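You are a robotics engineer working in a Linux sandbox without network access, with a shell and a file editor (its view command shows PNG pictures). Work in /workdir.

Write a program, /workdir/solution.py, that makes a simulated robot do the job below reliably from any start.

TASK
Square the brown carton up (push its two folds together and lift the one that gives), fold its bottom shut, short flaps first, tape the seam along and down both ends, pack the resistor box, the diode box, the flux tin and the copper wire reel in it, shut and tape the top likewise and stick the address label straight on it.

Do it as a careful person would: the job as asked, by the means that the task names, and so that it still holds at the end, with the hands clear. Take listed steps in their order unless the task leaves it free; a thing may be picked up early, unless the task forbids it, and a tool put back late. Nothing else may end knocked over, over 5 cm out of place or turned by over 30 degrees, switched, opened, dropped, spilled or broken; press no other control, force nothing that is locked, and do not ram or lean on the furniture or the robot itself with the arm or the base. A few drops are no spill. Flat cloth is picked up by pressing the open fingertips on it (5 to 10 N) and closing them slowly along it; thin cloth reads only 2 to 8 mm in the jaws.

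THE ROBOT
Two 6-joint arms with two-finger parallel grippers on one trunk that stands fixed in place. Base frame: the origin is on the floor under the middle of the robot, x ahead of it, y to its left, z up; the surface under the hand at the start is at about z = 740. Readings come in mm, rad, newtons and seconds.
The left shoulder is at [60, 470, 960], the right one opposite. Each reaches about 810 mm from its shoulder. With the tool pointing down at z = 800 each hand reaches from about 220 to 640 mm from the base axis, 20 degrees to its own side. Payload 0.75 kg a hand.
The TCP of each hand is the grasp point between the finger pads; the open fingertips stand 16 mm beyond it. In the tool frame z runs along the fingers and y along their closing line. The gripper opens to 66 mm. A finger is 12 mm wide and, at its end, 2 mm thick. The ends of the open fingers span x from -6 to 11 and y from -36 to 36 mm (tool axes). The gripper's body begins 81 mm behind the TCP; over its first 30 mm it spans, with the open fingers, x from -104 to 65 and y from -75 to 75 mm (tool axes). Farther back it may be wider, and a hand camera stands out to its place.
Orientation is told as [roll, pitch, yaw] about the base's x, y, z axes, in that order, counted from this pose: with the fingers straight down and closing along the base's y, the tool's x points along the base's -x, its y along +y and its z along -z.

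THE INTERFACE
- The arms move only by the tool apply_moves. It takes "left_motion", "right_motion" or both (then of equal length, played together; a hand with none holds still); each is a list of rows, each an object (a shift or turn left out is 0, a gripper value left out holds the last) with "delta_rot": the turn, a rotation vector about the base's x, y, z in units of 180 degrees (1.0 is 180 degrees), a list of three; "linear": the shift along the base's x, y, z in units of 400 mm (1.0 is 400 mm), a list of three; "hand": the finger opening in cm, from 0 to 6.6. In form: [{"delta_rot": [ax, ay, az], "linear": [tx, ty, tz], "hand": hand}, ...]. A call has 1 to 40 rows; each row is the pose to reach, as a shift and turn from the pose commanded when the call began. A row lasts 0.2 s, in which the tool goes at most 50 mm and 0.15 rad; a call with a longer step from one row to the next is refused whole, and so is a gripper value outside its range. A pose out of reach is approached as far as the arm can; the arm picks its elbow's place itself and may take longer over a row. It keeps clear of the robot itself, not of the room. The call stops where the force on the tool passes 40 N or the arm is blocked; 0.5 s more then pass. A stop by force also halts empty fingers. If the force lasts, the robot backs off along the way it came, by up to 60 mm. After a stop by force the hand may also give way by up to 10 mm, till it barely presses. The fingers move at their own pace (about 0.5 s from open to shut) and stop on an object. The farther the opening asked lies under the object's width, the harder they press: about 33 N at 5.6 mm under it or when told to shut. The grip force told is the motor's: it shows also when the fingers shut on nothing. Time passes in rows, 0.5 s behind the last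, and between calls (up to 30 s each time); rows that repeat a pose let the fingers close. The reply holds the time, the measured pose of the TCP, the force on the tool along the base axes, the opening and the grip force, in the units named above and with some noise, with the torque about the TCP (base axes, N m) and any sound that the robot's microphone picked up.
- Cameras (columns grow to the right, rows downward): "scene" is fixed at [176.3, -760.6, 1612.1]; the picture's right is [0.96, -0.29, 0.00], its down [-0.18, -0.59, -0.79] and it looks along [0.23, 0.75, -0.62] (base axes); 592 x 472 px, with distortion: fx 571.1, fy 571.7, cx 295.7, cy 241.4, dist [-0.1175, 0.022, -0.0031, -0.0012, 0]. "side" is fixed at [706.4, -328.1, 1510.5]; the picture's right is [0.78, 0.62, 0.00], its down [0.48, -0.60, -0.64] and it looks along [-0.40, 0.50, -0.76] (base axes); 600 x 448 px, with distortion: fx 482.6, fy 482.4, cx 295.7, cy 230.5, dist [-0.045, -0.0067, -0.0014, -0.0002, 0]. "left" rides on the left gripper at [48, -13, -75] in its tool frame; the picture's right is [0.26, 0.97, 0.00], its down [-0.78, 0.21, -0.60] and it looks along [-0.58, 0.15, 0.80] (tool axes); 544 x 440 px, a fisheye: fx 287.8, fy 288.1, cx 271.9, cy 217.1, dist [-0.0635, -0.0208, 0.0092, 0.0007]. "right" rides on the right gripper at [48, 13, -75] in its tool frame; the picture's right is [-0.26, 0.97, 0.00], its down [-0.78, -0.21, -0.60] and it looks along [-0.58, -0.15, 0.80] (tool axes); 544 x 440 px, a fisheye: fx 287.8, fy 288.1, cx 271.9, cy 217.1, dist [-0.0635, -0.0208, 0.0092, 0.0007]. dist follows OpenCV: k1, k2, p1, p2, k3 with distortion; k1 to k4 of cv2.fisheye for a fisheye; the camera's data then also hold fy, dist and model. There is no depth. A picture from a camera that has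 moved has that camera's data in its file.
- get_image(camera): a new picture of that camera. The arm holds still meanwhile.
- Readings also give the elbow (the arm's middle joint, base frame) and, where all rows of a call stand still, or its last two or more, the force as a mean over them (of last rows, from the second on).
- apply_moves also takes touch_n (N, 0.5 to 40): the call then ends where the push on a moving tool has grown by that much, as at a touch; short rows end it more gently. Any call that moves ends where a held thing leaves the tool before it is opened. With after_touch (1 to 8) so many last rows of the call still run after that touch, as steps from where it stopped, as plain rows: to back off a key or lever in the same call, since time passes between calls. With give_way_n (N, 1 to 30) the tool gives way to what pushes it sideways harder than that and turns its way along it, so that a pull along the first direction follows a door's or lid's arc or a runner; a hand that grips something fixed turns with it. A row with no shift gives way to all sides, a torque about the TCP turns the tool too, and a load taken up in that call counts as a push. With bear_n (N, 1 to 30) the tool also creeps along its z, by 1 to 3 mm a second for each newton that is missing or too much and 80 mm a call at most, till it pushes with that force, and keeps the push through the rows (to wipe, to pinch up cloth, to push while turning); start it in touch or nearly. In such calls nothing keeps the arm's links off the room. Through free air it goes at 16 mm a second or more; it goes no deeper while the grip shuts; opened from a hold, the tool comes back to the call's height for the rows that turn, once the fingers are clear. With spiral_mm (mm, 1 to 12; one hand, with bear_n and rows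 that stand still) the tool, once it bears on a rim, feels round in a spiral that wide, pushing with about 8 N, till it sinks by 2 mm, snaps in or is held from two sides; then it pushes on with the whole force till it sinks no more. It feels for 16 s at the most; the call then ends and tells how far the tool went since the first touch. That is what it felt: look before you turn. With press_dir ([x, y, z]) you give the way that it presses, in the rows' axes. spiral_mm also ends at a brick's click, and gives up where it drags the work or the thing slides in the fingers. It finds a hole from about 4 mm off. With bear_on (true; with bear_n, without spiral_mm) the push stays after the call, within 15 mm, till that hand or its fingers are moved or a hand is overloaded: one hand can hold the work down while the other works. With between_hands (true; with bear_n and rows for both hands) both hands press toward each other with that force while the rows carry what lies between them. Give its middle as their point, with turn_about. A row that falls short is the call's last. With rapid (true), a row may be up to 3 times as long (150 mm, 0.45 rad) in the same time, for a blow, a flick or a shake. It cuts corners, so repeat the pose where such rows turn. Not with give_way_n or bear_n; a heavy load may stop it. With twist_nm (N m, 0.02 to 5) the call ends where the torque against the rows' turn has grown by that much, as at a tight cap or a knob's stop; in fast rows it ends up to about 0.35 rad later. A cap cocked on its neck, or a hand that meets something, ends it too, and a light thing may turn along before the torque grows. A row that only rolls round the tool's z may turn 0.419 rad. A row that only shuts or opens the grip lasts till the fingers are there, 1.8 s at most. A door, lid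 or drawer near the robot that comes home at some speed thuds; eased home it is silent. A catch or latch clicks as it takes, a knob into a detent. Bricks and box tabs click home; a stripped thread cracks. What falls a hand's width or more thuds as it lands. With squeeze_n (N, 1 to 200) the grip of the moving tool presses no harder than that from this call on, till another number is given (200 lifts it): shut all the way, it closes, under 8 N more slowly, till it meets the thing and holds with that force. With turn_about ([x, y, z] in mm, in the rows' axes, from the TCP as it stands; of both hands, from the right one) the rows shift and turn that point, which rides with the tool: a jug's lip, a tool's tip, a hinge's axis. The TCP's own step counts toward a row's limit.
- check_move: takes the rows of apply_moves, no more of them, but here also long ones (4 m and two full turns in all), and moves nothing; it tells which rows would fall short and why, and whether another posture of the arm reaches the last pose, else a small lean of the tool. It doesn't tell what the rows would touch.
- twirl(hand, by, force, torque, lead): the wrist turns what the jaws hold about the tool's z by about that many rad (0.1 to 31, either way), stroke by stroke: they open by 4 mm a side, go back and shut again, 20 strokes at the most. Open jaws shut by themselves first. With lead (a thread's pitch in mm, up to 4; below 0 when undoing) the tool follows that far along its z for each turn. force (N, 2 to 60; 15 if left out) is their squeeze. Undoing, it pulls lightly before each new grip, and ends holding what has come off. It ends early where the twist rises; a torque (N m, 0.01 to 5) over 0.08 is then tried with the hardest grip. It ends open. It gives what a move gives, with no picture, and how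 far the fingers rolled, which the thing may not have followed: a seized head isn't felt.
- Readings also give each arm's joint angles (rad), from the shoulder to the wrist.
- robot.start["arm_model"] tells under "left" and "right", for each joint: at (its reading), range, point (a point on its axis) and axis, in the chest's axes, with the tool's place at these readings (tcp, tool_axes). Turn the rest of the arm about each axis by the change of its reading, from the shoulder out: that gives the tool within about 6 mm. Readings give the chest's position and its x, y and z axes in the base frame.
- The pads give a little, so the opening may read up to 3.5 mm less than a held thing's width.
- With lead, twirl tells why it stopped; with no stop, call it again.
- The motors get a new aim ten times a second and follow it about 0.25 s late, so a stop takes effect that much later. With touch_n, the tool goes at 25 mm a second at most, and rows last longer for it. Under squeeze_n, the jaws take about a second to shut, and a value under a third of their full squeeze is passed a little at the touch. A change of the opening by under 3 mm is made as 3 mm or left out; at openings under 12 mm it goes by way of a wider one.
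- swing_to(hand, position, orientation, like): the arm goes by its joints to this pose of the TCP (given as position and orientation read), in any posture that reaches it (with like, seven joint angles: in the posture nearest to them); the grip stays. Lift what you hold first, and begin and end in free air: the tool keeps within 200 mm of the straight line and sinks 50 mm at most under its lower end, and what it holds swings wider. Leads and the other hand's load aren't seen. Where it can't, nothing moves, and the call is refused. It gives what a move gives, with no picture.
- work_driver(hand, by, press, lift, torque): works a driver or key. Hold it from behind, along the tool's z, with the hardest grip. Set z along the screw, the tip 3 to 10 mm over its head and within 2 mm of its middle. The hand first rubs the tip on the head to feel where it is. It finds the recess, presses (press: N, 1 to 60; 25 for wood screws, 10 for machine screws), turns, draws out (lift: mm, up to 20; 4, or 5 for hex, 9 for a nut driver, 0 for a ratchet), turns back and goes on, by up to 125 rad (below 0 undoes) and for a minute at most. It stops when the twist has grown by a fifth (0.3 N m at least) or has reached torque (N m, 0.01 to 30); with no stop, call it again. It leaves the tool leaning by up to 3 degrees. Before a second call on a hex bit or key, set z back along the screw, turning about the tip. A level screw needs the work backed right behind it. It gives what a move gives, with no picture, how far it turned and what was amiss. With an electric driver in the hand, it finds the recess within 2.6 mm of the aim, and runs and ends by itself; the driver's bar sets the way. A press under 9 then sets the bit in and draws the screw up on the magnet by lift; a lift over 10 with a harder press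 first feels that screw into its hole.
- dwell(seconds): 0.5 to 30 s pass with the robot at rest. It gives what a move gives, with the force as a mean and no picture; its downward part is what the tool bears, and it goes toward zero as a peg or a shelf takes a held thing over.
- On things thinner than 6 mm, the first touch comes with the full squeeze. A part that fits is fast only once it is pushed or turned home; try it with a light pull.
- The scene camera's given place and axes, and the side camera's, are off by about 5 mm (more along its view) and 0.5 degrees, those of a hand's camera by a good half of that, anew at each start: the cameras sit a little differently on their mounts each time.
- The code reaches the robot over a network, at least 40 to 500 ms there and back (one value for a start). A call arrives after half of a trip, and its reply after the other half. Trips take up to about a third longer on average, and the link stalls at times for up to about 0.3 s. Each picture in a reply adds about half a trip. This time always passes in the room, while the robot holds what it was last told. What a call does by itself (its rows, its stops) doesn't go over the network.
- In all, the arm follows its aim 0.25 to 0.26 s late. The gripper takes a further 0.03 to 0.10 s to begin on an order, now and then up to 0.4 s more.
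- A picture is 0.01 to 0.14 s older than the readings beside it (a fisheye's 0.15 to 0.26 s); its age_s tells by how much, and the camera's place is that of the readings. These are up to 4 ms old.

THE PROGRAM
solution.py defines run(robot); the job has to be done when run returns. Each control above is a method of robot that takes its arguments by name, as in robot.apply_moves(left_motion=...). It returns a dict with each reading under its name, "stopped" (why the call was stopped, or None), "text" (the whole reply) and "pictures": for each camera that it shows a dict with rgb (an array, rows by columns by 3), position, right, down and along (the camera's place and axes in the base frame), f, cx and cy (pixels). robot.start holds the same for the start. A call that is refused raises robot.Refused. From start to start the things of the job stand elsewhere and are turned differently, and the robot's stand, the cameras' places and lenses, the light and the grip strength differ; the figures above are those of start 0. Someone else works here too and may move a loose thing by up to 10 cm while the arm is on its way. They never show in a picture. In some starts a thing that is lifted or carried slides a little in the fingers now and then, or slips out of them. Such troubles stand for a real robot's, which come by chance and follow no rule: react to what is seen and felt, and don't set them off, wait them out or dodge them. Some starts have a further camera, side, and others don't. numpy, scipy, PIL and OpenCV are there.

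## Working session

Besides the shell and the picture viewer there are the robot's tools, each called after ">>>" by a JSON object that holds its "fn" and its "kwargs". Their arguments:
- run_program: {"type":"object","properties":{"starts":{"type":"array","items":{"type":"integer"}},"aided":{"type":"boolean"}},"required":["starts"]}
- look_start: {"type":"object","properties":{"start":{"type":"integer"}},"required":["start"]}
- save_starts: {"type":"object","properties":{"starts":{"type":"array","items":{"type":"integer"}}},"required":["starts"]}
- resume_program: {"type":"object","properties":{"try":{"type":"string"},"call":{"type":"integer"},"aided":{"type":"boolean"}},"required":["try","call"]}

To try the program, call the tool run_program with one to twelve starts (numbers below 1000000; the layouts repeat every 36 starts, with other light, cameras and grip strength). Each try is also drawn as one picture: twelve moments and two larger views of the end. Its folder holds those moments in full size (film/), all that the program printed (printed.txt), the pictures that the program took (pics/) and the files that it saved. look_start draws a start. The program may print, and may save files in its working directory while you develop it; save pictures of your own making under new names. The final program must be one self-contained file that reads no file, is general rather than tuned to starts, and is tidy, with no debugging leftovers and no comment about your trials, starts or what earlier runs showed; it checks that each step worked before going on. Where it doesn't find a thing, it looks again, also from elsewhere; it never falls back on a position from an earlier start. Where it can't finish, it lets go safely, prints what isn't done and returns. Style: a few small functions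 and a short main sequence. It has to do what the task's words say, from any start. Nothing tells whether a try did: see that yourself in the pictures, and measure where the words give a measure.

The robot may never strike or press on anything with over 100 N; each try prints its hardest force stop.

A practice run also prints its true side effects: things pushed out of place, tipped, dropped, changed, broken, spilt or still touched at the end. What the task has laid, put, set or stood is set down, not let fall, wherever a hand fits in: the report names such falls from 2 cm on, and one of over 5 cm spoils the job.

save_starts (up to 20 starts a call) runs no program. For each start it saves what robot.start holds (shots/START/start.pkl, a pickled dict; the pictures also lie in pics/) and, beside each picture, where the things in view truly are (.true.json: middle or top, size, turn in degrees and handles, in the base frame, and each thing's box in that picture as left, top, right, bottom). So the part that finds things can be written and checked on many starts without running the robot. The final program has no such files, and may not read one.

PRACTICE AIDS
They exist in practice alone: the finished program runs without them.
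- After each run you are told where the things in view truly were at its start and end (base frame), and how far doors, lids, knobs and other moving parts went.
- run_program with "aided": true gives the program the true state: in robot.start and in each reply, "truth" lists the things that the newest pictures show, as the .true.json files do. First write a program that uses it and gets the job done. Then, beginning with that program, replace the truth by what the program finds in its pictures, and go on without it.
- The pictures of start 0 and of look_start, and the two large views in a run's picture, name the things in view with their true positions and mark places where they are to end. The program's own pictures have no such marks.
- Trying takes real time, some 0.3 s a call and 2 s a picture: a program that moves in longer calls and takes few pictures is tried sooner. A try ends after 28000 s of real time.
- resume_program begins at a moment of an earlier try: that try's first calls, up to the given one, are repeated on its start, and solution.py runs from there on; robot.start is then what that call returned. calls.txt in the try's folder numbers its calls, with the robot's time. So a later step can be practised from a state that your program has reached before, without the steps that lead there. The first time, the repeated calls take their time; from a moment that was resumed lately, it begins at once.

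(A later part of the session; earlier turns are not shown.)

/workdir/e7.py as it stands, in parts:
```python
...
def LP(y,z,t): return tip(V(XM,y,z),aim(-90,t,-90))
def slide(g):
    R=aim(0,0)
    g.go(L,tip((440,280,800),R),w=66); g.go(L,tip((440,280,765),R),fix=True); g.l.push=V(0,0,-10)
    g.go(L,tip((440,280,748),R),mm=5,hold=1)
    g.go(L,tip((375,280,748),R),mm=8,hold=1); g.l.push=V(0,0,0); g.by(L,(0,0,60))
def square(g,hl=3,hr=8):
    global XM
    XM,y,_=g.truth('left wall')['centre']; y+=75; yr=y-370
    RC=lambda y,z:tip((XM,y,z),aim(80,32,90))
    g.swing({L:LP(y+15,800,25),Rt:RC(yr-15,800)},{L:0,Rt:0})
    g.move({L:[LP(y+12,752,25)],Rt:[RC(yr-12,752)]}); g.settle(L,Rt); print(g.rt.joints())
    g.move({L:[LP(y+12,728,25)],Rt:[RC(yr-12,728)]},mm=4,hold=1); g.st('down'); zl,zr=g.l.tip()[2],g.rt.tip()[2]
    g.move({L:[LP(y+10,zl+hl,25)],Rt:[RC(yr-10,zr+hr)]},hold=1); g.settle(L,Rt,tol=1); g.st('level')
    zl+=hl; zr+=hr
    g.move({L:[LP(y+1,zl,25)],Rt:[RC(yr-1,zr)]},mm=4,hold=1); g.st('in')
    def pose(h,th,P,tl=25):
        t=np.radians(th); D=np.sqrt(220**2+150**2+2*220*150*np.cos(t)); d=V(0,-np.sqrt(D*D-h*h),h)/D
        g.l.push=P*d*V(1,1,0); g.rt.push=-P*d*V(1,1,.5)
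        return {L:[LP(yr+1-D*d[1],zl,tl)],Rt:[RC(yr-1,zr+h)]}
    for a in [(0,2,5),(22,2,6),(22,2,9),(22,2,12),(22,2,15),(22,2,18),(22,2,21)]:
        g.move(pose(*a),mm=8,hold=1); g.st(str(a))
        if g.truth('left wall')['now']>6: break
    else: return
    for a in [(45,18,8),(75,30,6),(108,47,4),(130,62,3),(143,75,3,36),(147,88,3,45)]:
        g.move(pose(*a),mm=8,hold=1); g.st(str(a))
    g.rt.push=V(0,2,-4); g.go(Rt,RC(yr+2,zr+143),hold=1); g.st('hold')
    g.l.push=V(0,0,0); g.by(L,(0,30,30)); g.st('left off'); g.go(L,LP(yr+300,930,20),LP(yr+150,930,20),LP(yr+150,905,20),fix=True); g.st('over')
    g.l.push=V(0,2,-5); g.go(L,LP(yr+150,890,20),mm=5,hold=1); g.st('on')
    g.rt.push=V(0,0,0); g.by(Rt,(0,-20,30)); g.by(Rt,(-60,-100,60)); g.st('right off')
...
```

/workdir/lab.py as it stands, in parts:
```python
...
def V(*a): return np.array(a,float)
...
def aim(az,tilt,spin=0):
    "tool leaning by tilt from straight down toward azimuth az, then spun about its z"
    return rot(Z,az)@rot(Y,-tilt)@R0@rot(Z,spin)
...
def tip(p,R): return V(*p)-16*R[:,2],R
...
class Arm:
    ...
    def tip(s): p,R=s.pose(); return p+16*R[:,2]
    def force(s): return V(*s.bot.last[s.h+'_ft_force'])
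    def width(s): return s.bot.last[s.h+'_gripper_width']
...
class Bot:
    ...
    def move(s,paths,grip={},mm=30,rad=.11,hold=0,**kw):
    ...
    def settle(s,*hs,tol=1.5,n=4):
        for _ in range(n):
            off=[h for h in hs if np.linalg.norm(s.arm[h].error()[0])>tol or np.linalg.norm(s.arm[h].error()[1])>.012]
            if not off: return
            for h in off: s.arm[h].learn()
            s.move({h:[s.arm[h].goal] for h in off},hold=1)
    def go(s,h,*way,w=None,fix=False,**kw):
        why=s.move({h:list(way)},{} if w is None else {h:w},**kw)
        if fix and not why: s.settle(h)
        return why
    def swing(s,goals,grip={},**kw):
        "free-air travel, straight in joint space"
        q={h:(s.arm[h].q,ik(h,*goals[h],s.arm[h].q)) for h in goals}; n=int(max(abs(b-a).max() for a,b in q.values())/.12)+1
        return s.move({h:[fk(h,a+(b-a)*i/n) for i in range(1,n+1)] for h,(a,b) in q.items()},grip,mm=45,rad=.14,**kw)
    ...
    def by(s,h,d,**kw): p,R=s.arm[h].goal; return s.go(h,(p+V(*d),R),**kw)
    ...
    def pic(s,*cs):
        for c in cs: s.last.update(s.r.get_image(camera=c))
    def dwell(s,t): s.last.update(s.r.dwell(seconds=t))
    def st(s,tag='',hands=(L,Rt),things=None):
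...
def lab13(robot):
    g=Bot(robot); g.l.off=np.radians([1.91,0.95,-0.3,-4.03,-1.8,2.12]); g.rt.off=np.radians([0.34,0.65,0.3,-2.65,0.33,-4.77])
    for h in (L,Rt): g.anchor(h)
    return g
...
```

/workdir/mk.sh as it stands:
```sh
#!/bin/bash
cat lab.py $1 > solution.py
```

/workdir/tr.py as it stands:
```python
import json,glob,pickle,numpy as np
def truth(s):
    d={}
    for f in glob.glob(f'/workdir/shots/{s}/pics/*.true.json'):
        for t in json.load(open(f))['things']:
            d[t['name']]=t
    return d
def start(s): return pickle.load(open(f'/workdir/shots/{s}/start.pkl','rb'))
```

View /workdir/start0/pics/000_side.png

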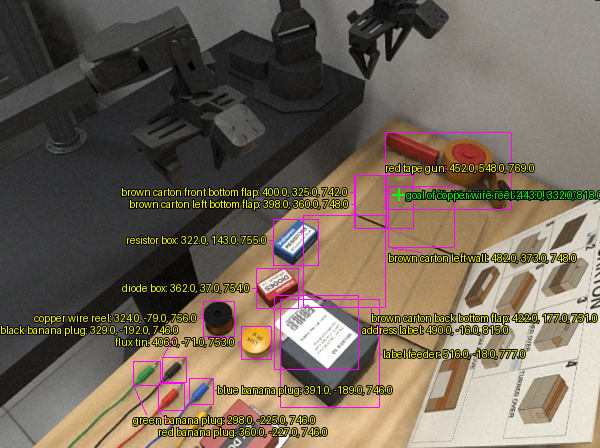

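```bash
cd /workdir; ls v | head -50; python3 -c "
from tr import *
t=truth(13)
for k,v in t.items(): print(k,{a:b for a,b in v.items() if a not in('name','box')})
"
```

```text
a.png
b.png
c.png
resistor box {'centre': [296.0, 14.0, 755.0], 'size': [84.0, 50.0, 30.0], 'yaw': 74.0, 'tilt': 0, 'foot_top_z': [740.0, 770.0]}
brown carton inside {'top': [395.0, 345.0, 818.0], 'size': [208.0, 138.0], 'yaw': -90.0}
diode box {'centre': [450.0, 29.0, 754.0], 'size': [66.0, 44.0, 28.0], 'yaw': 63.0, 'tilt': 0, 'foot_top_z': [740.0, 768.0]}
flux tin {'centre': [406.0, -80.0, 753.0], 'size': [51.0, 51.0, 26.0], 'yaw': -90.0, 'tilt': 0, 'foot_top_z': [740.0, 766.0]}
copper wire reel {'centre': [320.0, -96.0, 756.0], 'size': [52.0, 52.0, 32.0], 'yaw': -90.0, 'tilt': 0, 'foot_top_z': [740.0, 772.0]}
address label {'centre': [545.0, -25.0, 815.0], 'size': [76.0, 114.0, 0.0], 'yaw': -90.0, 'tilt': 0, 'foot_top_z': [814.0, 816.0]}
brown carton left bottom flap {'centre': [355.0, 380.0, 748.0], 'handles': [[325.0, 356.0, 749.0]], 'moves': 'turns', 'axis': [0.0, -1.0, 0.03], 'pivot': [393.0, 380.0, 748.0], 'now': 0.0, 'shut_open': [90.0, 0.0]}
brown carton front bottom flap {'centre': [351.0, 345.0, 742.0], 'handles': [[321.0, 381.0, 742.0]], 'moves': 'turns', 'axis': [0.0, 1.0, 0.0], 'pivot': [389.0, 345.0, 742.0], 'now': 0.0, 'shut_open': [90.0, 0.0]}
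brown carton left wall {'centre': [440.0, 380.0, 748.0], 'moves': 'turns', 'axis': [-1.0, 0.0, 0.0], 'pivot': [440.0, 305.0, 749.0], 'now': 2.0, 'shut_open': [90.0, 0.0]}
brown carton back bottom flap {'centre': [351.0, 195.0, 751.0], 'handles': [[321.0, 160.0, 751.0]], 'moves': 'turns', 'axis': [0.0, -1.0, 0.0], 'pivot': [389.0, 195.0, 751.0], 'now': 0.0, 'shut_open': [90.0, 0.0]}
brown carton right bottom flap {'centre': [355.0, 160.0, 744.0], 'handles': [[325.0, 184.0, 744.0]], 'moves': 'turns', 'axis': [0.0, 1.0, -0.03], 'pivot': [393.0, 160.0, 744.0], 'now': -0.0, 'shut_open': [90.0, 0.0]}
red tape gun {'centre': [443.0, 550.0, 769.0], 'size': [307.0, 125.0, 58.0], 'yaw': 0.0, 'tilt': 0, 'foot_top_z': [740.0, 798.0], 'handles': [[350.0, 533.0, 769.0]]}
brown carton left top flap {'centre': [525.0, 380.0, 748.0], 'handles': [[555.0, 380.0, 748.0]], 'moves': 'turns', 'axis': [0.0, 1.0, -0.03], 'pivot': [487.0, 380.0, 748.0], 'now': 0.0, 'shut_open': [90.0, 0.0]}
black banana plug {'centre': [329.0, -191.0, 746.0], 'size': [13.0, 13.0, 51.0], 'yaw': 90.0, 'tilt': 90, 'foot_top_z': [740.0, 753.0]}
brown carton front top flap {'centre': [529.0, 345.0, 742.0], 'handles': [[558.0, 345.0, 742.0]], 'moves': 'turns', 'axis': [0.0, -1.0, 0.0], 'pivot': [491.0, 345.0, 742.0], 'now': 0.0, 'shut_open': [90.0, 0.0]}
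brown carton back wall {'centre': [440.0, 195.0, 751.0], 'moves': 'turns', 'axis': [-1.0, 0.0, 0.0], 'pivot': [440.0, 85.0, 749.0], 'now': 178.0, 'shut_open': [90.0, 0.0]}
```

View /workdir/runs/024_start13/film.png

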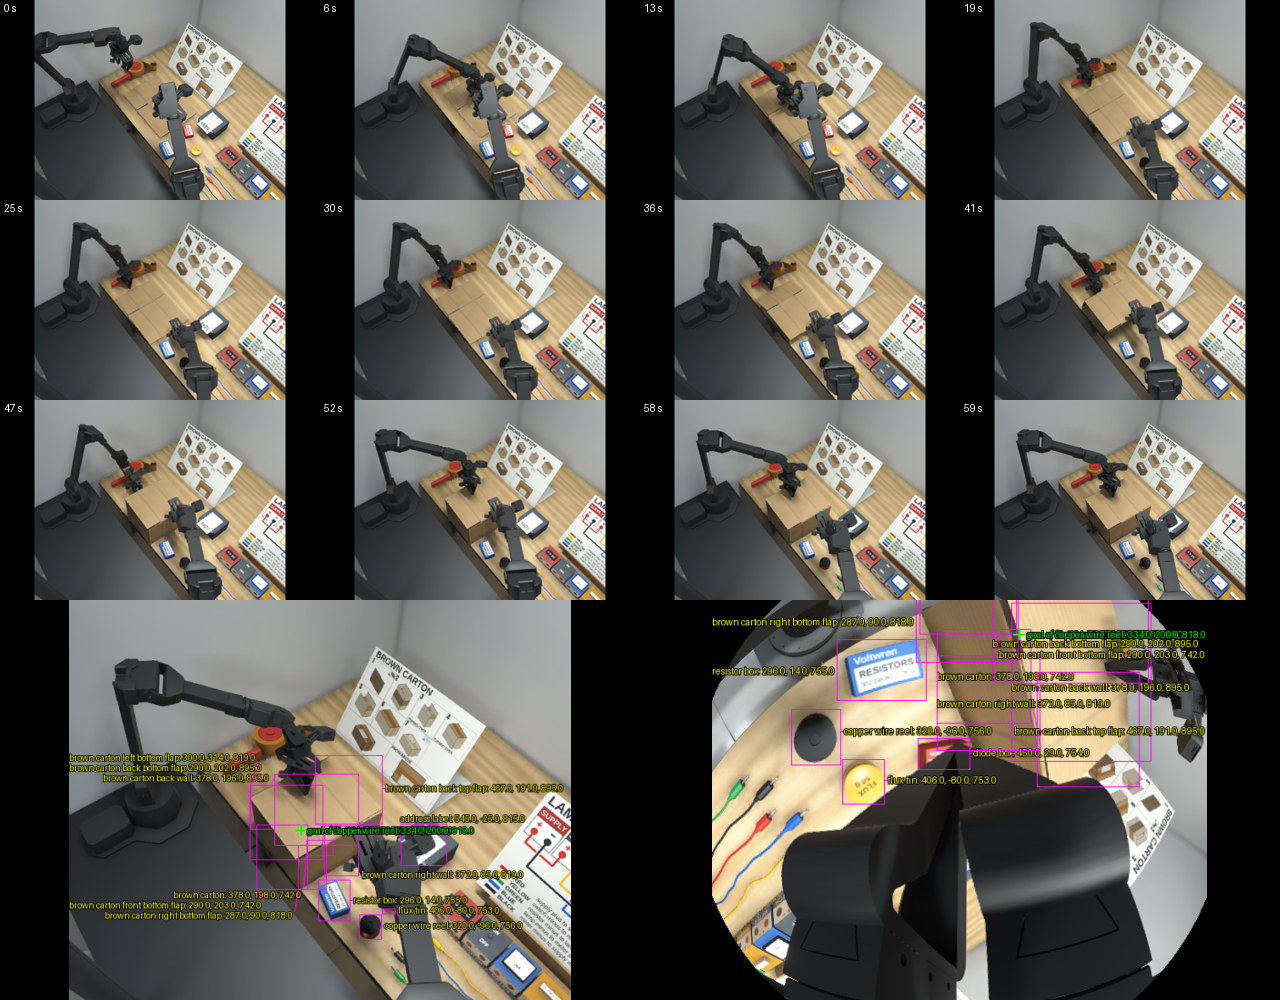

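```bash
cd /workdir; python3 - <<'E'
s=open('e7.py').read()
i=s.index("    g.l.push=V(0,0,0); g.by(L,(0,30,30))")
s=s[:i]+'''    g.l.push=V(0,0,0); g.by(L,(0,30,30)); g.go(L,LP(yr+300,930,35),LP(yr+60,930,35),LP(yr+60,905,35),fix=True)
    g.l.push=V(0,2,-5); g.go(L,LP(yr+60,894,35),mm=5,hold=1); g.st('on'); z0=g.l.tip()[2]-150
    g.rt.push=V(0,0,0); g.by(Rt,(0,-20,30)); g.by(Rt,(-40,-60,30)); g.st('right off')
    def arc(th):
        t=np.radians(th); g.l.push=V(0,3*np.sin(t),-5); return LP(yr+60-150*np.cos(t),z0+150*np.sin(t),35)
    for th in (100,110,120,130,140,150,158,164): g.go(L,arc(th),mm=8); g.st('o%d'%th,(L,))
    g.dwell(.5)
    for th in (150,135,120,105,95,88): p=arc(th); g.l.push*=0; g.go(L,(p[0]+3*Z,p[1]),mm=10); g.st('b%d'%th,(L,))
    g.by(L,(0,0,50)); g.st('free'); g.dwell(10); g.st('10s')
def run(robot):
    g=lab13(robot); g.pic('side'); slide(g); square(g); g.pic('side')
'''
open('e9.py','w').write(s)
E
./mk.sh e9.py
```

```text
(no output)
```

>>> {"fn": "run_program", "kwargs": {"starts": [13], "aided": true}}

```text
start 13: the program ran to its end; ended at 41 s after 33 calls; force stops 0; side effects: pc carton is still touched; pc carton right is still touched; pc carton left is still touched; picture: runs/025_start13/film.png
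truly, at the start (base frame, mm): resistor box middle [296.0, 14.0, 755.0], turned 74.0 degrees; brown carton inside top [395.0, 345.0, 818.0], turned -90.0 degrees; diode box middle [450.0, 29.0, 754.0], turned 63.0 degrees; flux tin middle [406.0, -80.0, 753.0], turned -90.0 degrees; copper wire reel middle [320.0, -96.0, 756.0], turned -90.0 degrees; address label middle [545.0, -25.0, 815.0], turned -90.0 degrees; brown carton left bottom flap middle [355.0, 380.0, 748.0], turned to 0.0 degrees (shut 90.0, open 0.0); brown carton front bottom flap middle [351.0, 345.0, 742.0], turned to 0.0 degrees (shut 90.0, open 0.0); brown carton left wall middle [440.0, 380.0, 748.0], turned to 2.0 degrees (shut 90.0, open 0.0); brown carton back bottom flap middle [351.0, 195.0, 751.0], turned to 0.0 degrees (shut 90.0, open 0.0); brown carton right bottom flap middle [355.0, 160.0, 744.0], turned to -0.0 degrees (shut 90.0, open 0.0); red tape gun middle [443.0, 550.0, 769.0], turned 0.0 degrees; brown carton left top flap middle [525.0, 380.0, 748.0], turned to 0.0 degrees (shut 90.0, open 0.0); black banana plug middle [329.0, -191.0, 746.0], turned 90.0 degrees; brown carton front top flap middle [529.0, 345.0, 742.0], turned to 0.0 degrees (shut 90.0, open 0.0); brown carton back wall middle [440.0, 195.0, 751.0], turned to 178.0 degrees (shut 90.0, open 0.0)
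truly, at the end (base frame, mm): resistor box middle [296.0, 14.0, 755.0], turned 74.0 degrees; brown carton inside top [341.0, 351.0, 826.0], turned -91.0 degrees; diode box middle [450.0, 29.0, 754.0], turned 63.0 degrees; flux tin middle [406.0, -80.0, 753.0], turned -90.0 degrees; copper wire reel middle [320.0, -96.0, 756.0], turned -90.0 degrees; address label middle [545.0, -25.0, 815.0], turned -90.0 degrees; brown carton left wall middle [385.0, 380.0, 754.0], turned to 2.0 degrees (shut 90.0, open 0.0); brown carton right wall middle [380.0, 160.0, 763.0], turned to 2.0 degrees (shut 90.0, open 0.0); brown carton left bottom flap middle [300.0, 382.0, 754.0], turned to 0.0 degrees (shut 90.0, open 0.0); brown carton right top flap middle [465.0, 158.0, 762.0], turned to -0.0 degrees (shut 90.0, open 0.0); brown carton back wall middle [381.0, 196.0, 767.0], turned to 178.0 degrees (shut 90.0, open 0.0); brown carton left top flap middle [470.0, 378.0, 753.0], turned to 0.0 degrees (shut 90.0, open 0.0); red tape gun middle [443.0, 550.0, 769.0], turned 0.0 degrees; brown carton right bottom flap middle [295.0, 162.0, 763.0], turned to -0.0 degrees (shut 90.0, open 0.0); brown carton front bottom flap middle [296.0, 347.0, 750.0], turned to 0.1 degrees (shut 90.0, open 0.0); brown carton back top flap middle [470.0, 194.0, 767.0], turned to 0.0 degrees (shut 90.0, open 0.0)
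truly, parts that move: brown carton left bottom flap turns from 90 (shut) to 0 (open) degrees: 0 at the start, 0 to 0 on the way, 0 at the end; brown carton front bottom flap turns from 90 (shut) to 0 (open) degrees: 0 at the start, 0 to 0.1 on the way, 0.1 at the end; brown carton left wall turns from 90 (shut) to 0 (open) degrees: 2 at the start, 2 to 2 on the way, 2 at the end; brown carton back bottom flap turns from 90 (shut) to 0 (open) degrees: 0 at the start, 0 to 0 on the way, 0 at the end; brown carton right bottom flap turns from 90 (shut) to 0 (open) degrees: -0 at the start, -0 to -0 on the way, -0 at the end; brown carton left top flap turns from 90 (shut) to 0 (open) degrees: 0 at the start, 0 to 0 on the way, 0 at the end; brown carton front top flap turns from 90 (shut) to 0 (open) degrees: 0 at the start, 0 to 0 on the way, 0 at the end; brown carton back wall turns from 90 (shut) to 0 (open) degrees: 178 at the start, 178 to 178 on the way, 178 at the end
UNREACH right [ 293.75    1.76 1045.83] [ 1.13  0.84  0.29 -0.04  2.05  1.04]
[0.94 0.91 1.21 0.52 0.54 0.85]
down t26 |l 387,465,735 e1,1,-7 F-17,5,33 w0 |r 389,75,738 e-1,-3,-10 F-10,-16,15 w0 | lw2@388,379,748 rw2@378,159,744
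level t32 |l 387,464,737 e1,0,1 F-3,-1,3 w0 |r 390,76,748 e-2,-1,-1 F5,6,-2 w0 | lw2@388,379,748 rw2@378,159,744
in t33 |l 389,456,737 e-1,-1,1 F3,2,-1 w0 |r 388,81,743 e0,2,3 F-5,-8,1 w0 | lw2@388,381,749 rw2@378,161,744
(0, 2, 5) t34 |l 388,456,737 e0,-1,1 F1,9,-1 w0 |r 388,81,743 e0,2,3 F-6,-16,3 w0 | lw2@387,381,749 rw2@378,161,744
(22, 2, 6) t36 |l 387,456,737 e0,-2,1 F1,12,0 w0 |r 390,81,764 e-2,2,4 F4,-4,-4 w0 | lw2@387,382,753 rw2@379,162,761
(22, 2, 9) t37 |l 387,456,737 e1,-2,1 F2,15,-1 w0 |r 390,81,765 e-2,2,3 F6,-5,-2 w0 | lw2@387,382,753 rw2@379,162,762
(22, 2, 12) t38 |l 386,455,737 e2,-1,1 F1,17,-2 w0 |r 391,81,765 e-3,2,3 F1,-16,-2 w0 | lw2@386,381,753 rw2@380,161,762
(22, 2, 15) t39 |l 386,455,737 e2,-1,1 F1,24,-2 w0 |r 391,81,766 e-3,2,2 F1,-21,-2 w0 | lw2@386,381,753 rw2@380,161,762
(22, 2, 18) t40 |l 386,455,737 e2,-1,1 F1,28,-2 w0 |r 391,81,766 e-3,2,2 F4,-23,-1 w0 | lw2@386,381,753 rw2@380,160,763
(22, 2, 21) t41 |l 385,454,737 e3,0,1 F0,32,-1 w0 |r 392,81,767 e-4,2,1 F3,-27,-2 w0 | lw2@385,380,753 rw2@380,160,763
```

```bash
cd /workdir; cat >> lab.py <<'E'
def at(p,R,local): return V(*p)-R@V(*local),R
E
cat > e10.py <<'E'
def slide(g):
    R=aim(0,0)
    g.go(L,tip((440,280,800),R),w=66); g.go(L,tip((440,280,765),R),fix=True); g.l.push=V(0,0,-10)
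    g.go(L,tip((440,280,748),R),mm=5,hold=1)
    g.go(L,tip((375,280,748),R),mm=8,hold=1); g.l.push=V(0,0,0); g.by(L,(0,0,60))
def attempt(g,w,tl,wl=0,tr=30):
    xl,y,_=g.truth('left wall')['centre']; y+=75; xr,yr,_=g.truth('right wall')['centre']; yr-=75
    LP=lambda y,z:at((xl,y,z),aim(-90,tl,-90),(3,-wl/2-2,16)); RP=lambda y,z:at((xr,y,z),aim(85,tr,90),(3,w/2+2,16))
    hl,hr=(wl+4)*np.sin(np.radians(tl)),(w+4)*np.sin(np.radians(tr))
    g.l.push=V(0,0,0); g.rt.push=V(0,0,0)
    g.move({L:[LP(y+12,765)],Rt:[RP(yr-12,765)]},{L:wl,Rt:w},hold=2); g.settle(L,Rt)
    g.l.push=V(0,0,-3); g.rt.push=V(0,0,-3)
    g.move({L:[LP(y+8,733+hl)],Rt:[RP(yr-8,735+hr)]},mm=6,hold=1); a=(g.l.tip()[2],g.rt.tip()[2],g.l.force()[2],g.rt.force()[2])
    g.l.push=V(0,-5,-3); g.rt.push=V(0,5,-3)
    g.move({L:[LP(y-2,733+hl)],Rt:[RP(yr+2,735+hr)]},mm=4,hold=1); b=(g.l.tip()[2],g.rt.tip()[2],g.l.force()[1],g.rt.force()[1]); o=''
    for P in (5,7,9,12,15,18,22):
        g.l.push=V(0,-P,-3); g.rt.push=V(0,P,0)
        g.move({L:[LP(y-2,733+hl)],Rt:[RP(yr+1,775)]},mm=8,hold=1); th=g.truth('left wall')['now']; o+=' %d:%d'%(P,th)
        if th>5: break
    print('w%d(%.1f) tl%d wl%d'%(w,g.rt.width(),tl,wl),V(*a).round(),V(*b).round(),o,'F%.0f,%.0f'%(g.l.force()[1],g.rt.force()[1]),'rw z',g.truth('right wall')['centre'][2])
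    g.l.push=V(0,-3,-3); g.rt.push=V(0,3,0); g.move({L:[LP(y,733+hl)],Rt:[RP(yr,748)]},mm=8)
    g.l.push=V(0,0,0); g.rt.push=V(0,0,0); g.move({L:[LP(y+12,745)],Rt:[RP(yr-12,750)]},mm=8)
def run(robot):
    g=lab13(robot); g.pic('side'); slide(g)
    g.swing({L:tip((385,470,800),aim(-90,25,-90)),Rt:tip((385,70,800),aim(85,30,90))},{L:0,Rt:14})
    for w,tl,wl in ((14,28,0),(18,28,0),(10,28,0),(22,28,0),(14,20,0),(14,28,5),(18,20,0),(14,33,0),(6,28,0),(14,28,0)): attempt(g,w,tl,wl)
E
./mk.sh e10.py
```

```text
(no output)
```

>>> {"fn": "run_program", "kwargs": {"starts": [13], "aided": true}}

```text
start 13: the program ran to its end; ended at 192 s after 145 calls; force stops 0; side effects: pc carton is still touched; pc carton right is still touched; pc carton back is still touched; pc carton front bottom is still touched; picture: runs/026_start13/film.png
truly, at the start (base frame, mm): resistor box middle [296.0, 14.0, 755.0], turned 74.0 degrees; brown carton inside top [395.0, 345.0, 818.0], turned -90.0 degrees; diode box middle [450.0, 29.0, 754.0], turned 63.0 degrees; flux tin middle [406.0, -80.0, 753.0], turned -90.0 degrees; copper wire reel middle [320.0, -96.0, 756.0], turned -90.0 degrees; address label middle [545.0, -25.0, 815.0], turned -90.0 degrees; brown carton left bottom flap middle [355.0, 380.0, 748.0], turned to 0.0 degrees (shut 90.0, open 0.0); brown carton front bottom flap middle [351.0, 345.0, 742.0], turned to 0.0 degrees (shut 90.0, open 0.0); brown carton left wall middle [440.0, 380.0, 748.0], turned to 2.0 degrees (shut 90.0, open 0.0); brown carton back bottom flap middle [351.0, 195.0, 751.0], turned to 0.0 degrees (shut 90.0, open 0.0); brown carton right bottom flap middle [355.0, 160.0, 744.0], turned to -0.0 degrees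 (shut 90.0, open 0.0); red tape gun middle [443.0, 550.0, 769.0], turned 0.0 degrees; brown carton left top flap middle [525.0, 380.0, 748.0], turned to 0.0 degrees (shut 90.0, open 0.0); black banana plug middle [329.0, -191.0, 746.0], turned 90.0 degrees; brown carton front top flap middle [529.0, 345.0, 742.0], turned to 0.0 degrees (shut 90.0, open 0.0); brown carton back wall middle [440.0, 195.0, 751.0], turned to 178.0 degrees (shut 90.0, open 0.0)
truly, at the end (base frame, mm): resistor box middle [296.0, 14.0, 755.0], turned 74.0 degrees; brown carton inside top [382.0, 358.0, 827.0], turned -109.0 degrees; diode box middle [449.0, 18.0, 754.0], turned 68.0 degrees; flux tin middle [406.0, -80.0, 753.0], turned -90.0 degrees; copper wire reel middle [320.0, -96.0, 756.0], turned -90.0 degrees; address label middle [545.0, -25.0, 815.0], turned -90.0 degrees; brown carton left bottom flap middle [355.0, 404.0, 757.0], turned to -0.0 degrees (shut 90.0, open 0.0); brown carton right wall middle [362.0, 168.0, 754.0], turned to 2.0 degrees (shut 90.0, open 0.0); brown carton left wall middle [435.0, 376.0, 756.0], turned to 2.0 degrees (shut 90.0, open 0.0); red tape gun middle [470.0, 553.0, 769.0], turned -18.0 degrees; brown carton right top flap middle [442.0, 140.0, 754.0], turned to 0.8 degrees (shut 90.0, open 0.0); brown carton front bottom flap middle [340.0, 372.0, 750.0], turned to 0.1 degrees (shut 90.0, open 0.0); brown carton back wall middle [374.0, 201.0, 760.0], turned to 178.0 degrees (shut 90.0, open 0.0); brown carton right bottom flap middle [282.0, 196.0, 755.0], turned to 0.4 degrees (shut 90.0, open 0.0); brown carton back top flap middle [458.0, 172.0, 760.0], turned to -0.4 degrees (shut 90.0, open 0.0); brown carton left top flap middle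 [515.0, 348.0, 756.0], turned to -0.3 degrees (shut 90.0, open 0.0)
truly, parts that move: brown carton left bottom flap turns from 90 (shut) to 0 (open) degrees: 0 at the start, -0.1 to 0.3 on the way, -0 at the end; brown carton front bottom flap turns from 90 (shut) to 0 (open) degrees: 0 at the start, 0 to 0.4 on the way, 0.1 at the end; brown carton left wall turns from 90 (shut) to 0 (open) degrees: 2 at the start, 2 to 12.6 on the way, 2 at the end; brown carton back bottom flap turns from 90 (shut) to 0 (open) degrees: 0 at the start, -0.1 to 0 on the way, -0 at the end; brown carton right bottom flap turns from 90 (shut) to 0 (open) degrees: -0 at the start, -0 to 0.5 on the way, 0.4 at the end; brown carton left top flap turns from 90 (shut) to 0 (open) degrees: 0 at the start, -0.3 to 0 on the way, -0.3 at the end; brown carton front top flap turns from 90 (shut) to 0 (open) degrees: 0 at the start, 0 to 0.3 on the way, 0.3 at the end; brown carton back wall turns from 90 (shut) to 0 (open) degrees: 178 at the start, 167.4 to 178 on the way, 178 at the end
UNREACH right [ 293.75    1.76 1045.83] [ 1.13  0.84  0.29 -0.04  2.05  1.04]
w14(11.0) tl28 wl0 [735. 742.  17.  10.] [735. 742.  15. -18.]  5:2 7:2 9:2 12:12 F15,-8 rw z 758.0
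w18(15.7) tl28 wl0 [735. 743.  18.  14.] [735. 744.  14. -21.]  5:2 7:3 9:8 F17,-7 rw z 757.0
w10(9.7) tl28 wl0 [744. 742.  32.  11.] [744. 742.  11. -24.]  5:2 7:2 9:2 12:2 15:2 18:2 22:2 F1,3 rw z 746.0
w22(21.8) tl28 wl0 [746. 745.  30.  14.] [744. 745.   8. -15.]  5:2 7:2 9:2 12:2 15:2 18:2 22:2 F2,1 rw z 742.0
w14(9.9) tl20 wl0 [735. 743.  16.  13.] [735. 743.  18. -26.]  5:2 7:2 9:2 12:9 F21,-10 rw z 755.0
w14(11.9) tl28 wl5 [737. 743.  12.  13.] [737. 744.  17. -25.]  5:7 F10,0 rw z 757.0
w18(10.4) tl20 wl0 [735. 744.  11.  13.] [735. 744.  20. -31.]  5:2 7:2 9:2 12:2 15:2 18:2 22:2 F36,-35 rw z 761.0
w14(6.7) tl33 wl0 [736. 743.  14.  12.] [735. 743.  16. -32.]  5:2 7:2 9:2 12:2 15:2 18:2 22:3 F37,-26 rw z 764.0
w6(0.0) tl28 wl0 [735. 741.  11.  10.] [736. 742.  20. -30.]  5:2 7:2 9:2 12:2 15:2 18:2 22:2 F37,-26 rw z 763.0
w14(6.8) tl28 wl0 [735. 743.  10.  11.] [735. 743.  18. -29.]  5:2 7:2 9:2 12:2 15:2 18:2 22:2 F35,-32 rw z 765.0
```

```bash
cd /workdir; cat > e9.py <<'E'
def slide(g):
    R=aim(0,0)
    g.go(L,tip((440,280,800),R),w=66); g.go(L,tip((440,280,765),R),fix=True); g.l.push=V(0,0,-10)
    g.go(L,tip((440,280,748),R),mm=5,hold=1)
    g.go(L,tip((375,280,748),R),mm=8,hold=1); g.l.push=V(0,0,0); g.by(L,(0,0,60))
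def square(g,w=18,wl=6):
    xl,y,_=g.truth('left wall')['centre']; y+=75; yr=y-370
    LP=lambda y,z,t=28,wl=wl:at((xl,y,z),aim(-90,t,-90),(3,-wl/2-2,16)); RP=lambda y,z:at((xl,y,z),aim(85,30,90),(3,w/2+2,16))
    zl,zr=733+(wl+4)*np.sin(np.radians(28)),735+(w+4)*.5
    g.swing({L:LP(y+15,800),Rt:RP(yr-15,800)},{L:wl,Rt:w})
    g.move({L:[LP(y+12,765)],Rt:[RP(yr-12,765)]},hold=1); g.settle(L,Rt)
    g.l.push=V(0,0,-3); g.rt.push=V(0,0,-3)
    g.move({L:[LP(y+8,zl)],Rt:[RP(yr-8,zr)]},mm=6,hold=1); g.st('down')
    g.l.push=V(0,-5,-3); g.rt.push=V(0,5,-3)
    g.move({L:[LP(y-2,zl)],Rt:[RP(yr+2,zr)]},mm=4,hold=1); g.st('in'); zl+=2; zr+=2
    def pose(h,th,P,tl=28):
        t=np.radians(th); D=np.sqrt(220**2+150**2+2*220*150*np.cos(t)); d=V(0,-np.sqrt(D*D-h*h),h)/D
        g.l.push=P*d*V(1,1,0); g.rt.push=-P*d*V(1,1,.5)
        return {L:[LP(yr-D*d[1],zl,tl)],Rt:[RP(yr+1,zr+h)]}
    for a in [(22,2,6),(22,2,9),(22,2,12),(22,2,15),(22,2,18),(22,2,21)]:
        g.move(pose(*a),mm=8,hold=1); g.st(str(a))
        if g.truth('left wall')['now']>5: break
    else: return
    for a in [(45,18,8),(75,30,6),(108,47,4),(130,62,3),(143,75,3,36),(147,88,3,45)]: g.move(pose(*a),mm=8,hold=1)
    g.rt.push=V(0,2,-4); g.go(Rt,RP(yr+3,zr+143),hold=1); g.st('hold')
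    LP=lambda y,z,t:tip((xl,y,z),aim(-90,t,-90))
    g.l.push=V(0,0,0); g.by(L,(0,30,30)); g.go(L,LP(yr+300,930,35),LP(yr+60,930,35),LP(yr+60,905,35),fix=True,w=0)
    g.l.push=V(0,2,-5); g.go(L,LP(yr+60,894,35),mm=5,hold=1); g.st('on'); z0=g.l.tip()[2]-150
    g.rt.push=V(0,0,0); g.by(Rt,(0,-20,30)); g.by(Rt,(-40,-60,30)); g.st('right off')
    def arc(th):
        t=np.radians(th); g.l.push=V(0,3*np.sin(t),-5); return LP(yr+60-150*np.cos(t),z0+150*np.sin(t),35)
    for th in (100,110,120,130,140,150,158,164): g.go(L,arc(th),mm=8); g.st('o%d'%th,(L,))
    g.dwell(.5)
    for th in (150,135,120,105,95,88): p=arc(th); g.l.push*=0; g.go(L,(p[0]+3*Z,p[1]),mm=10); g.st('b%d'%th,(L,))
    g.by(L,(0,0,50)); g.st('free'); g.dwell(10); g.st('10s')
def run(robot):
    g=lab13(robot); g.pic('side'); slide(g); square(g); g.pic('side')
E
./mk.sh e9.py
```

```text
(no output)
```

>>> {"fn": "run_program", "kwargs": {"starts": [13], "aided": true}}

```text
start 13: the program ran to its end; ended at 85 s after 54 calls; force stops 0; side effects: none; picture: runs/027_start13/film.png
truly, at the start (base frame, mm): resistor box middle [296.0, 14.0, 755.0], turned 74.0 degrees; brown carton inside top [395.0, 345.0, 818.0], turned -90.0 degrees; diode box middle [450.0, 29.0, 754.0], turned 63.0 degrees; flux tin middle [406.0, -80.0, 753.0], turned -90.0 degrees; copper wire reel middle [320.0, -96.0, 756.0], turned -90.0 degrees; address label middle [545.0, -25.0, 815.0], turned -90.0 degrees; brown carton left bottom flap middle [355.0, 380.0, 748.0], turned to 0.0 degrees (shut 90.0, open 0.0); brown carton front bottom flap middle [351.0, 345.0, 742.0], turned to 0.0 degrees (shut 90.0, open 0.0); brown carton left wall middle [440.0, 380.0, 748.0], turned to 2.0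 degrees (shut 90.0, open 0.0); brown carton back bottom flap middle [351.0, 195.0, 751.0], turned to 0.0 degrees (shut 90.0, open 0.0); brown carton right bottom flap middle [355.0, 160.0, 744.0], turned to -0.0 degrees (shut 90.0, open 0.0); red tape gun middle [443.0, 550.0, 769.0], turned 0.0 degrees; brown carton left top flap middle [525.0, 380.0, 748.0], turned to 0.0 degrees (shut 90.0, open 0.0); black banana plug middle [329.0, -191.0, 746.0], turned 90.0 degrees; brown carton front top flap middle [529.0, 345.0, 742.0], turned to 0.0 degrees (shut 90.0, open 0.0); brown carton back wall middle [440.0, 195.0, 751.0], turned to 178.0 degrees (shut 90.0, open 0.0)
truly, at the end (base frame, mm): brown carton middle [385.0, 251.0, 742.0], turned -97.0 degrees; resistor box middle [296.0, 14.0, 755.0], turned 74.0 degrees; brown carton inside top [341.0, 257.0, 818.0], turned -97.0 degrees; diode box middle [450.0, 29.0, 754.0], turned 63.0 degrees; flux tin middle [406.0, -80.0, 753.0], turned -90.0 degrees; copper wire reel middle [320.0, -96.0, 756.0], turned -90.0 degrees; address label middle [545.0, -25.0, 815.0], turned -90.0 degrees; brown carton back wall middle [368.0, 117.0, 812.0], turned to 153.9 degrees (shut 90.0, open 0.0); brown carton back top flap middle [456.0, 106.0, 812.0], turned to 0.0 degrees (shut 90.0, open 0.0); brown carton back bottom flap middle [280.0, 129.0, 812.0], turned to 0.0 degrees (shut 90.0, open 0.0); brown carton right wall middle [363.0, 74.0, 775.0], turned to 26.1 degrees (shut 90.0, open 0.0); brown carton right top flap middle [447.0, 63.0, 775.0], turned to -0.1 degrees (shut 90.0, open 0.0); brown carton right bottom flap middle [278.0, 85.0, 775.0], turned to -0.1 degrees (shut 90.0, open 0.0); brown carton left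 wall middle [390.0, 294.0, 778.0], turned to 26.1 degrees (shut 90.0, open 0.0); brown carton left top flap middle [475.0, 283.0, 778.0], turned to 0.0 degrees (shut 90.0, open 0.0); brown carton front top flap middle [473.0, 240.0, 742.0], turned to 0.5 degrees (shut 90.0, open 0.0)
truly, parts that move: brown carton left bottom flap turns from 90 (shut) to 0 (open) degrees: 0 at the start, 0 to 0 on the way, 0 at the end; brown carton front bottom flap turns from 90 (shut) to 0 (open) degrees: 0 at the start, 0 to 0.3 on the way, 0.2 at the end; brown carton left wall turns from 90 (shut) to 0 (open) degrees: 2 at the start, 2 to 90.9 on the way, 26.1 at the end; brown carton back bottom flap turns from 90 (shut) to 0 (open) degrees: 0 at the start, 0 to 0 on the way, 0 at the end; brown carton right bottom flap turns from 90 (shut) to 0 (open) degrees: -0 at the start, -0.1 to -0 on the way, -0.1 at the end; brown carton left top flap turns from 90 (shut) to 0 (open) degrees: 0 at the start, 0 to 0 on the way, 0 at the end; brown carton front top flap turns from 90 (shut) to 0 (open) degrees: 0 at the start, 0 to 0.6 on the way, 0.5 at the end; brown carton back wall turns from 90 (shut) to 0 (open) degrees: 178 at the start, 89.1 to 178 on the way, 153.9 at the end
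UNREACH right [ 293.75    1.76 1045.83] [ 1.13  0.84  0.29 -0.04  2.05  1.04]
down t26 |l 397,464,737 e2,-1,-1 F-7,3,14 w5 |r 398,60,743 e0,2,-3 F-9,-14,12 w18 | lw2@396,375,748 rw2@380,156,744
in t28 |l 399,456,737 e0,-4,-1 F0,12,3 w4 |r 397,71,743 e1,1,-2 F-8,-20,10 w17 | lw2@397,379,748 rw2@381,159,744
(22, 2, 6) t29 |l 398,454,738 e0,0,-1 F2,9,-5 w4 |r 400,70,763 e-1,1,2 F6,-1,-3 w16 | lw2@397,377,753 rw2@382,158,760
(22, 2, 9) t30 |l 398,454,739 e1,0,-1 F3,14,-5 w3 |r 399,70,763 e-1,2,1 F5,-6,-3 w16 | lw2@396,377,754 rw2@381,157,760
(22, 2, 12) t31 |l 398,453,739 e1,0,-2 F3,15,-4 w2 |r 399,70,764 e-1,1,1 F3,-11,-2 w15 | lw2@396,377,754 rw2@381,157,761
(22, 2, 15) t32 |l 396,452,740 e3,2,-2 F2,18,-5 w2 |r 399,71,765 e0,1,0 F2,-17,-1 w14 | lw10@395,376,761 rw10@381,156,755
hold t44 |l 400,314,738 e-1,-3,-2 F-6,10,8 w5 |r 401,74,887 e-2,-1,-2 F-5,-9,4 w18 | lw90@403,309,822 rw90@376,87,819
on t50 |l 393,140,893 e3,0,1 F-2,3,12 w0 |r 400,75,887 e-2,-2,-2 F-3,-9,6 w18 | lw90@399,310,819 rw90@376,87,819
right off t52 |l 393,142,885 e3,-2,9 F1,-1,2 w0 |r 358,-5,946 e0,-1,-1 F5,5,1 w18 | lw28@391,295,781 rw28@363,75,778
o100 t54 |l 395,171,884 e1,-5,7 F6,-2,-1 w0 | lw28@391,295,781 rw28@363,75,778
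o110 t55 |l 395,195,877 e0,-4,6 F5,-3,-3 w0 | lw28@391,295,781 rw28@363,75,778
o120 t57 |l 394,219,867 e1,-4,5 F4,-2,-2 w0 | lw28@391,295,781 rw28@363,75,778
o130 t58 |l 394,240,851 e2,-4,7 F1,0,3 w0 | lw28@391,295,781 rw28@363,75,778
o140 t60 |l 394,258,834 e2,-3,5 F2,-1,2 w0 | lw28@391,295,781 rw28@363,75,778
o150 t61 |l 395,272,814 e1,-2,4 F2,-1,2 w0 | lw28@391,295,781 rw28@363,75,778
o158 t62 |l 393,283,795 e2,-4,4 F1,0,1 w0 | lw28@391,295,781 rw28@363,75,778
o164 t64 |l 395,286,781 e1,-2,4 F1,0,2 w0 | lw26@391,294,779 rw26@362,74,776
b150 t66 |l 395,270,821 e1,0,0 F-1,0,-4 w0 | lw26@390,294,778 rw26@363,74,775
b135 t68 |l 395,246,851 e1,0,1 F-1,1,-4 w0 | lw26@390,294,778 rw26@363,74,775
b120 t69 |l 395,215,876 e1,0,0 F0,1,-3 w0 | lw26@390,294,778 rw26@363,74,775
b105 t71 |l 394,179,890 e2,0,1 F-5,2,0 w0 | lw26@390,294,778 rw26@363,74,775
b95 t72 |l 395,153,894 e1,0,2 F-4,3,1 w0 | lw26@390,294,778 rw26@363,74,775
b88 t73 |l 396,136,893 e0,-1,3 F-5,3,0 w0 | lw26@390,294,778 rw26@363,74,775
free t74 |l 396,136,945 e0,-1,0 F-1,0,-4 w0 |r 357,-8,949 e1,1,-3 F2,3,-2 w18 | lw26@390,294,778 rw26@363,74,775
10s t85 |l 396,134,950 e0,0,-4 F1,0,-2 w0 |r 358,-8,950 e1,1,-5 F2,2,-1 w18 | lw26@390,294,778 rw26@363,74,775
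```

```bash
cd /workdir; cat tr.py; python3 - <<'E'
from tr import *
import collections
c=collections.Counter()
for s in range(36):
    for k in truth(s): c[k]+=1
print(c)
E
```

```text
import json,glob,pickle,numpy as np
def truth(s):
    d={}
    for f in glob.glob(f'/workdir/shots/{s}/pics/*.true.json'):
        for t in json.load(open(f))['things']:
            d[t['name']]=t
    return d
def start(s): return pickle.load(open(f'/workdir/shots/{s}/start.pkl','rb'))
Counter({'resistor box': 36, 'brown carton inside': 36, 'diode box': 36, 'flux tin': 36, 'copper wire reel': 36, 'address label': 36, 'brown carton left bottom flap': 36, 'brown carton front bottom flap': 34, 'brown carton left wall': 33, 'brown carton back bottom flap': 32, 'brown carton right bottom flap': 26, 'brown carton back wall': 25, 'black banana plug': 23, 'blue banana plug': 22, 'red tape gun': 21, 'brown carton left top flap': 21, 'brown carton front top flap': 17, 'green banana plug': 16, 'brown carton right wall': 16, 'red banana plug': 11, 'label feeder': 7, 'brown carton back top flap': 7, 'wiring chart': 6, 'yellow banana plug': 6, 'brown carton': 1})
```

```bash
cd /workdir; cat > lay.py <<'E'
from tr import *
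import cv2
K=.36; W,H=int(860*K),int(480*K)
def px(p): return (int((660-p[1])*K),int((700-p[0])*K))
def rect(im,c,a,b,yaw,col,th=1):
    t=np.radians(yaw); u=np.array([np.cos(t),np.sin(t)]); v=np.array([-u[1],u[0]])
    P=np.array([px(np.array(c[:2])+i*a/2*u+j*b/2*v) for i,j in((1,1),(1,-1),(-1,-1),(-1,1))])
    (cv2.fillPoly(im,[P],col) if th<0 else cv2.polylines(im,[P],True,col,th))
ims=[]
for s in range(36):
    t=truth(s); im=np.full((H,W,3),255,np.uint8)
    for y in range(-200,700,100): cv2.line(im,px((220,y)),px((700,y)),(225,)*3 if y else (150,)*3)
    for x in range(300,700,100): cv2.line(im,px((x,-200)),px((x,660)),(225,)*3)
    cv2.line(im,px((250,-200)),px((250,640)),(0,0,0))
    i=t['brown carton inside']; a=np.radians(i['yaw']); u=np.array([np.cos(a),np.sin(a)]); v=np.array([-u[1],u[0]])
    c=np.array(i['top'][:2])+45*v+75*u; rect(im,c,370,250,i['yaw'],(120,170,210),-1); rect(im,c,370,98,i['yaw'],(60,100,140))
    for n,col in (('resistor box',(255,80,0)),('diode box',(0,0,255)),('flux tin',(0,200,230)),('copper wire reel',(0,0,0))):
        g=t[n]; rect(im,g['centre'],*g['size'][:2],g['yaw'],col,-1)
    l=t['address label']; a=np.radians(l['yaw']); v=np.array([-np.sin(a),np.cos(a)]); rect(im,np.array(l['centre'][:2])+26*v,120,118,l['yaw'],(120,120,120),-1); rect(im,l['centre'],76,114,l['yaw'],(0,160,0))
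    if 'red tape gun' in t: g=t['red tape gun']; rect(im,g['centre'],307,125,g['yaw'],(0,0,160))
    if 'label feeder' in t: g=t['label feeder']; print(s,np.array(g['centre'])-l['centre'],g['size'],g['yaw'],l['yaw'])
    cv2.putText(im,str(s),(2,12),0,.5,(0,0,0)); im[:,-1]=0; im[-1]=0; ims.append(im)
cv2.imwrite('v/lay.png',np.vstack([np.hstack(ims[i:i+6]) for i in range(0,36,6)]))
E
python3 lay.py
```

```text
0 [ 26.  -2. -38.] [120.0, 118.0, 75.0] -94.0 -94.0
11 [ 25.   4. -38.] [120.0, 118.0, 75.0] -80.0 -80.0
15 [ 26.   2. -38.] [120.0, 118.0, 75.0] -86.0 -86.0
23 [ 22. -13. -38.] [120.0, 118.0, 75.0] -120.0 -120.0
26 [ 26.   1. -38.] [120.0, 118.0, 75.0] -89.0 -89.0
28 [ 26.  -5. -38.] [120.0, 118.0, 75.0] -100.0 -100.0
35 [ 26.   2. -38.] [120.0, 118.0, 75.0] -85.0 -85.0
```

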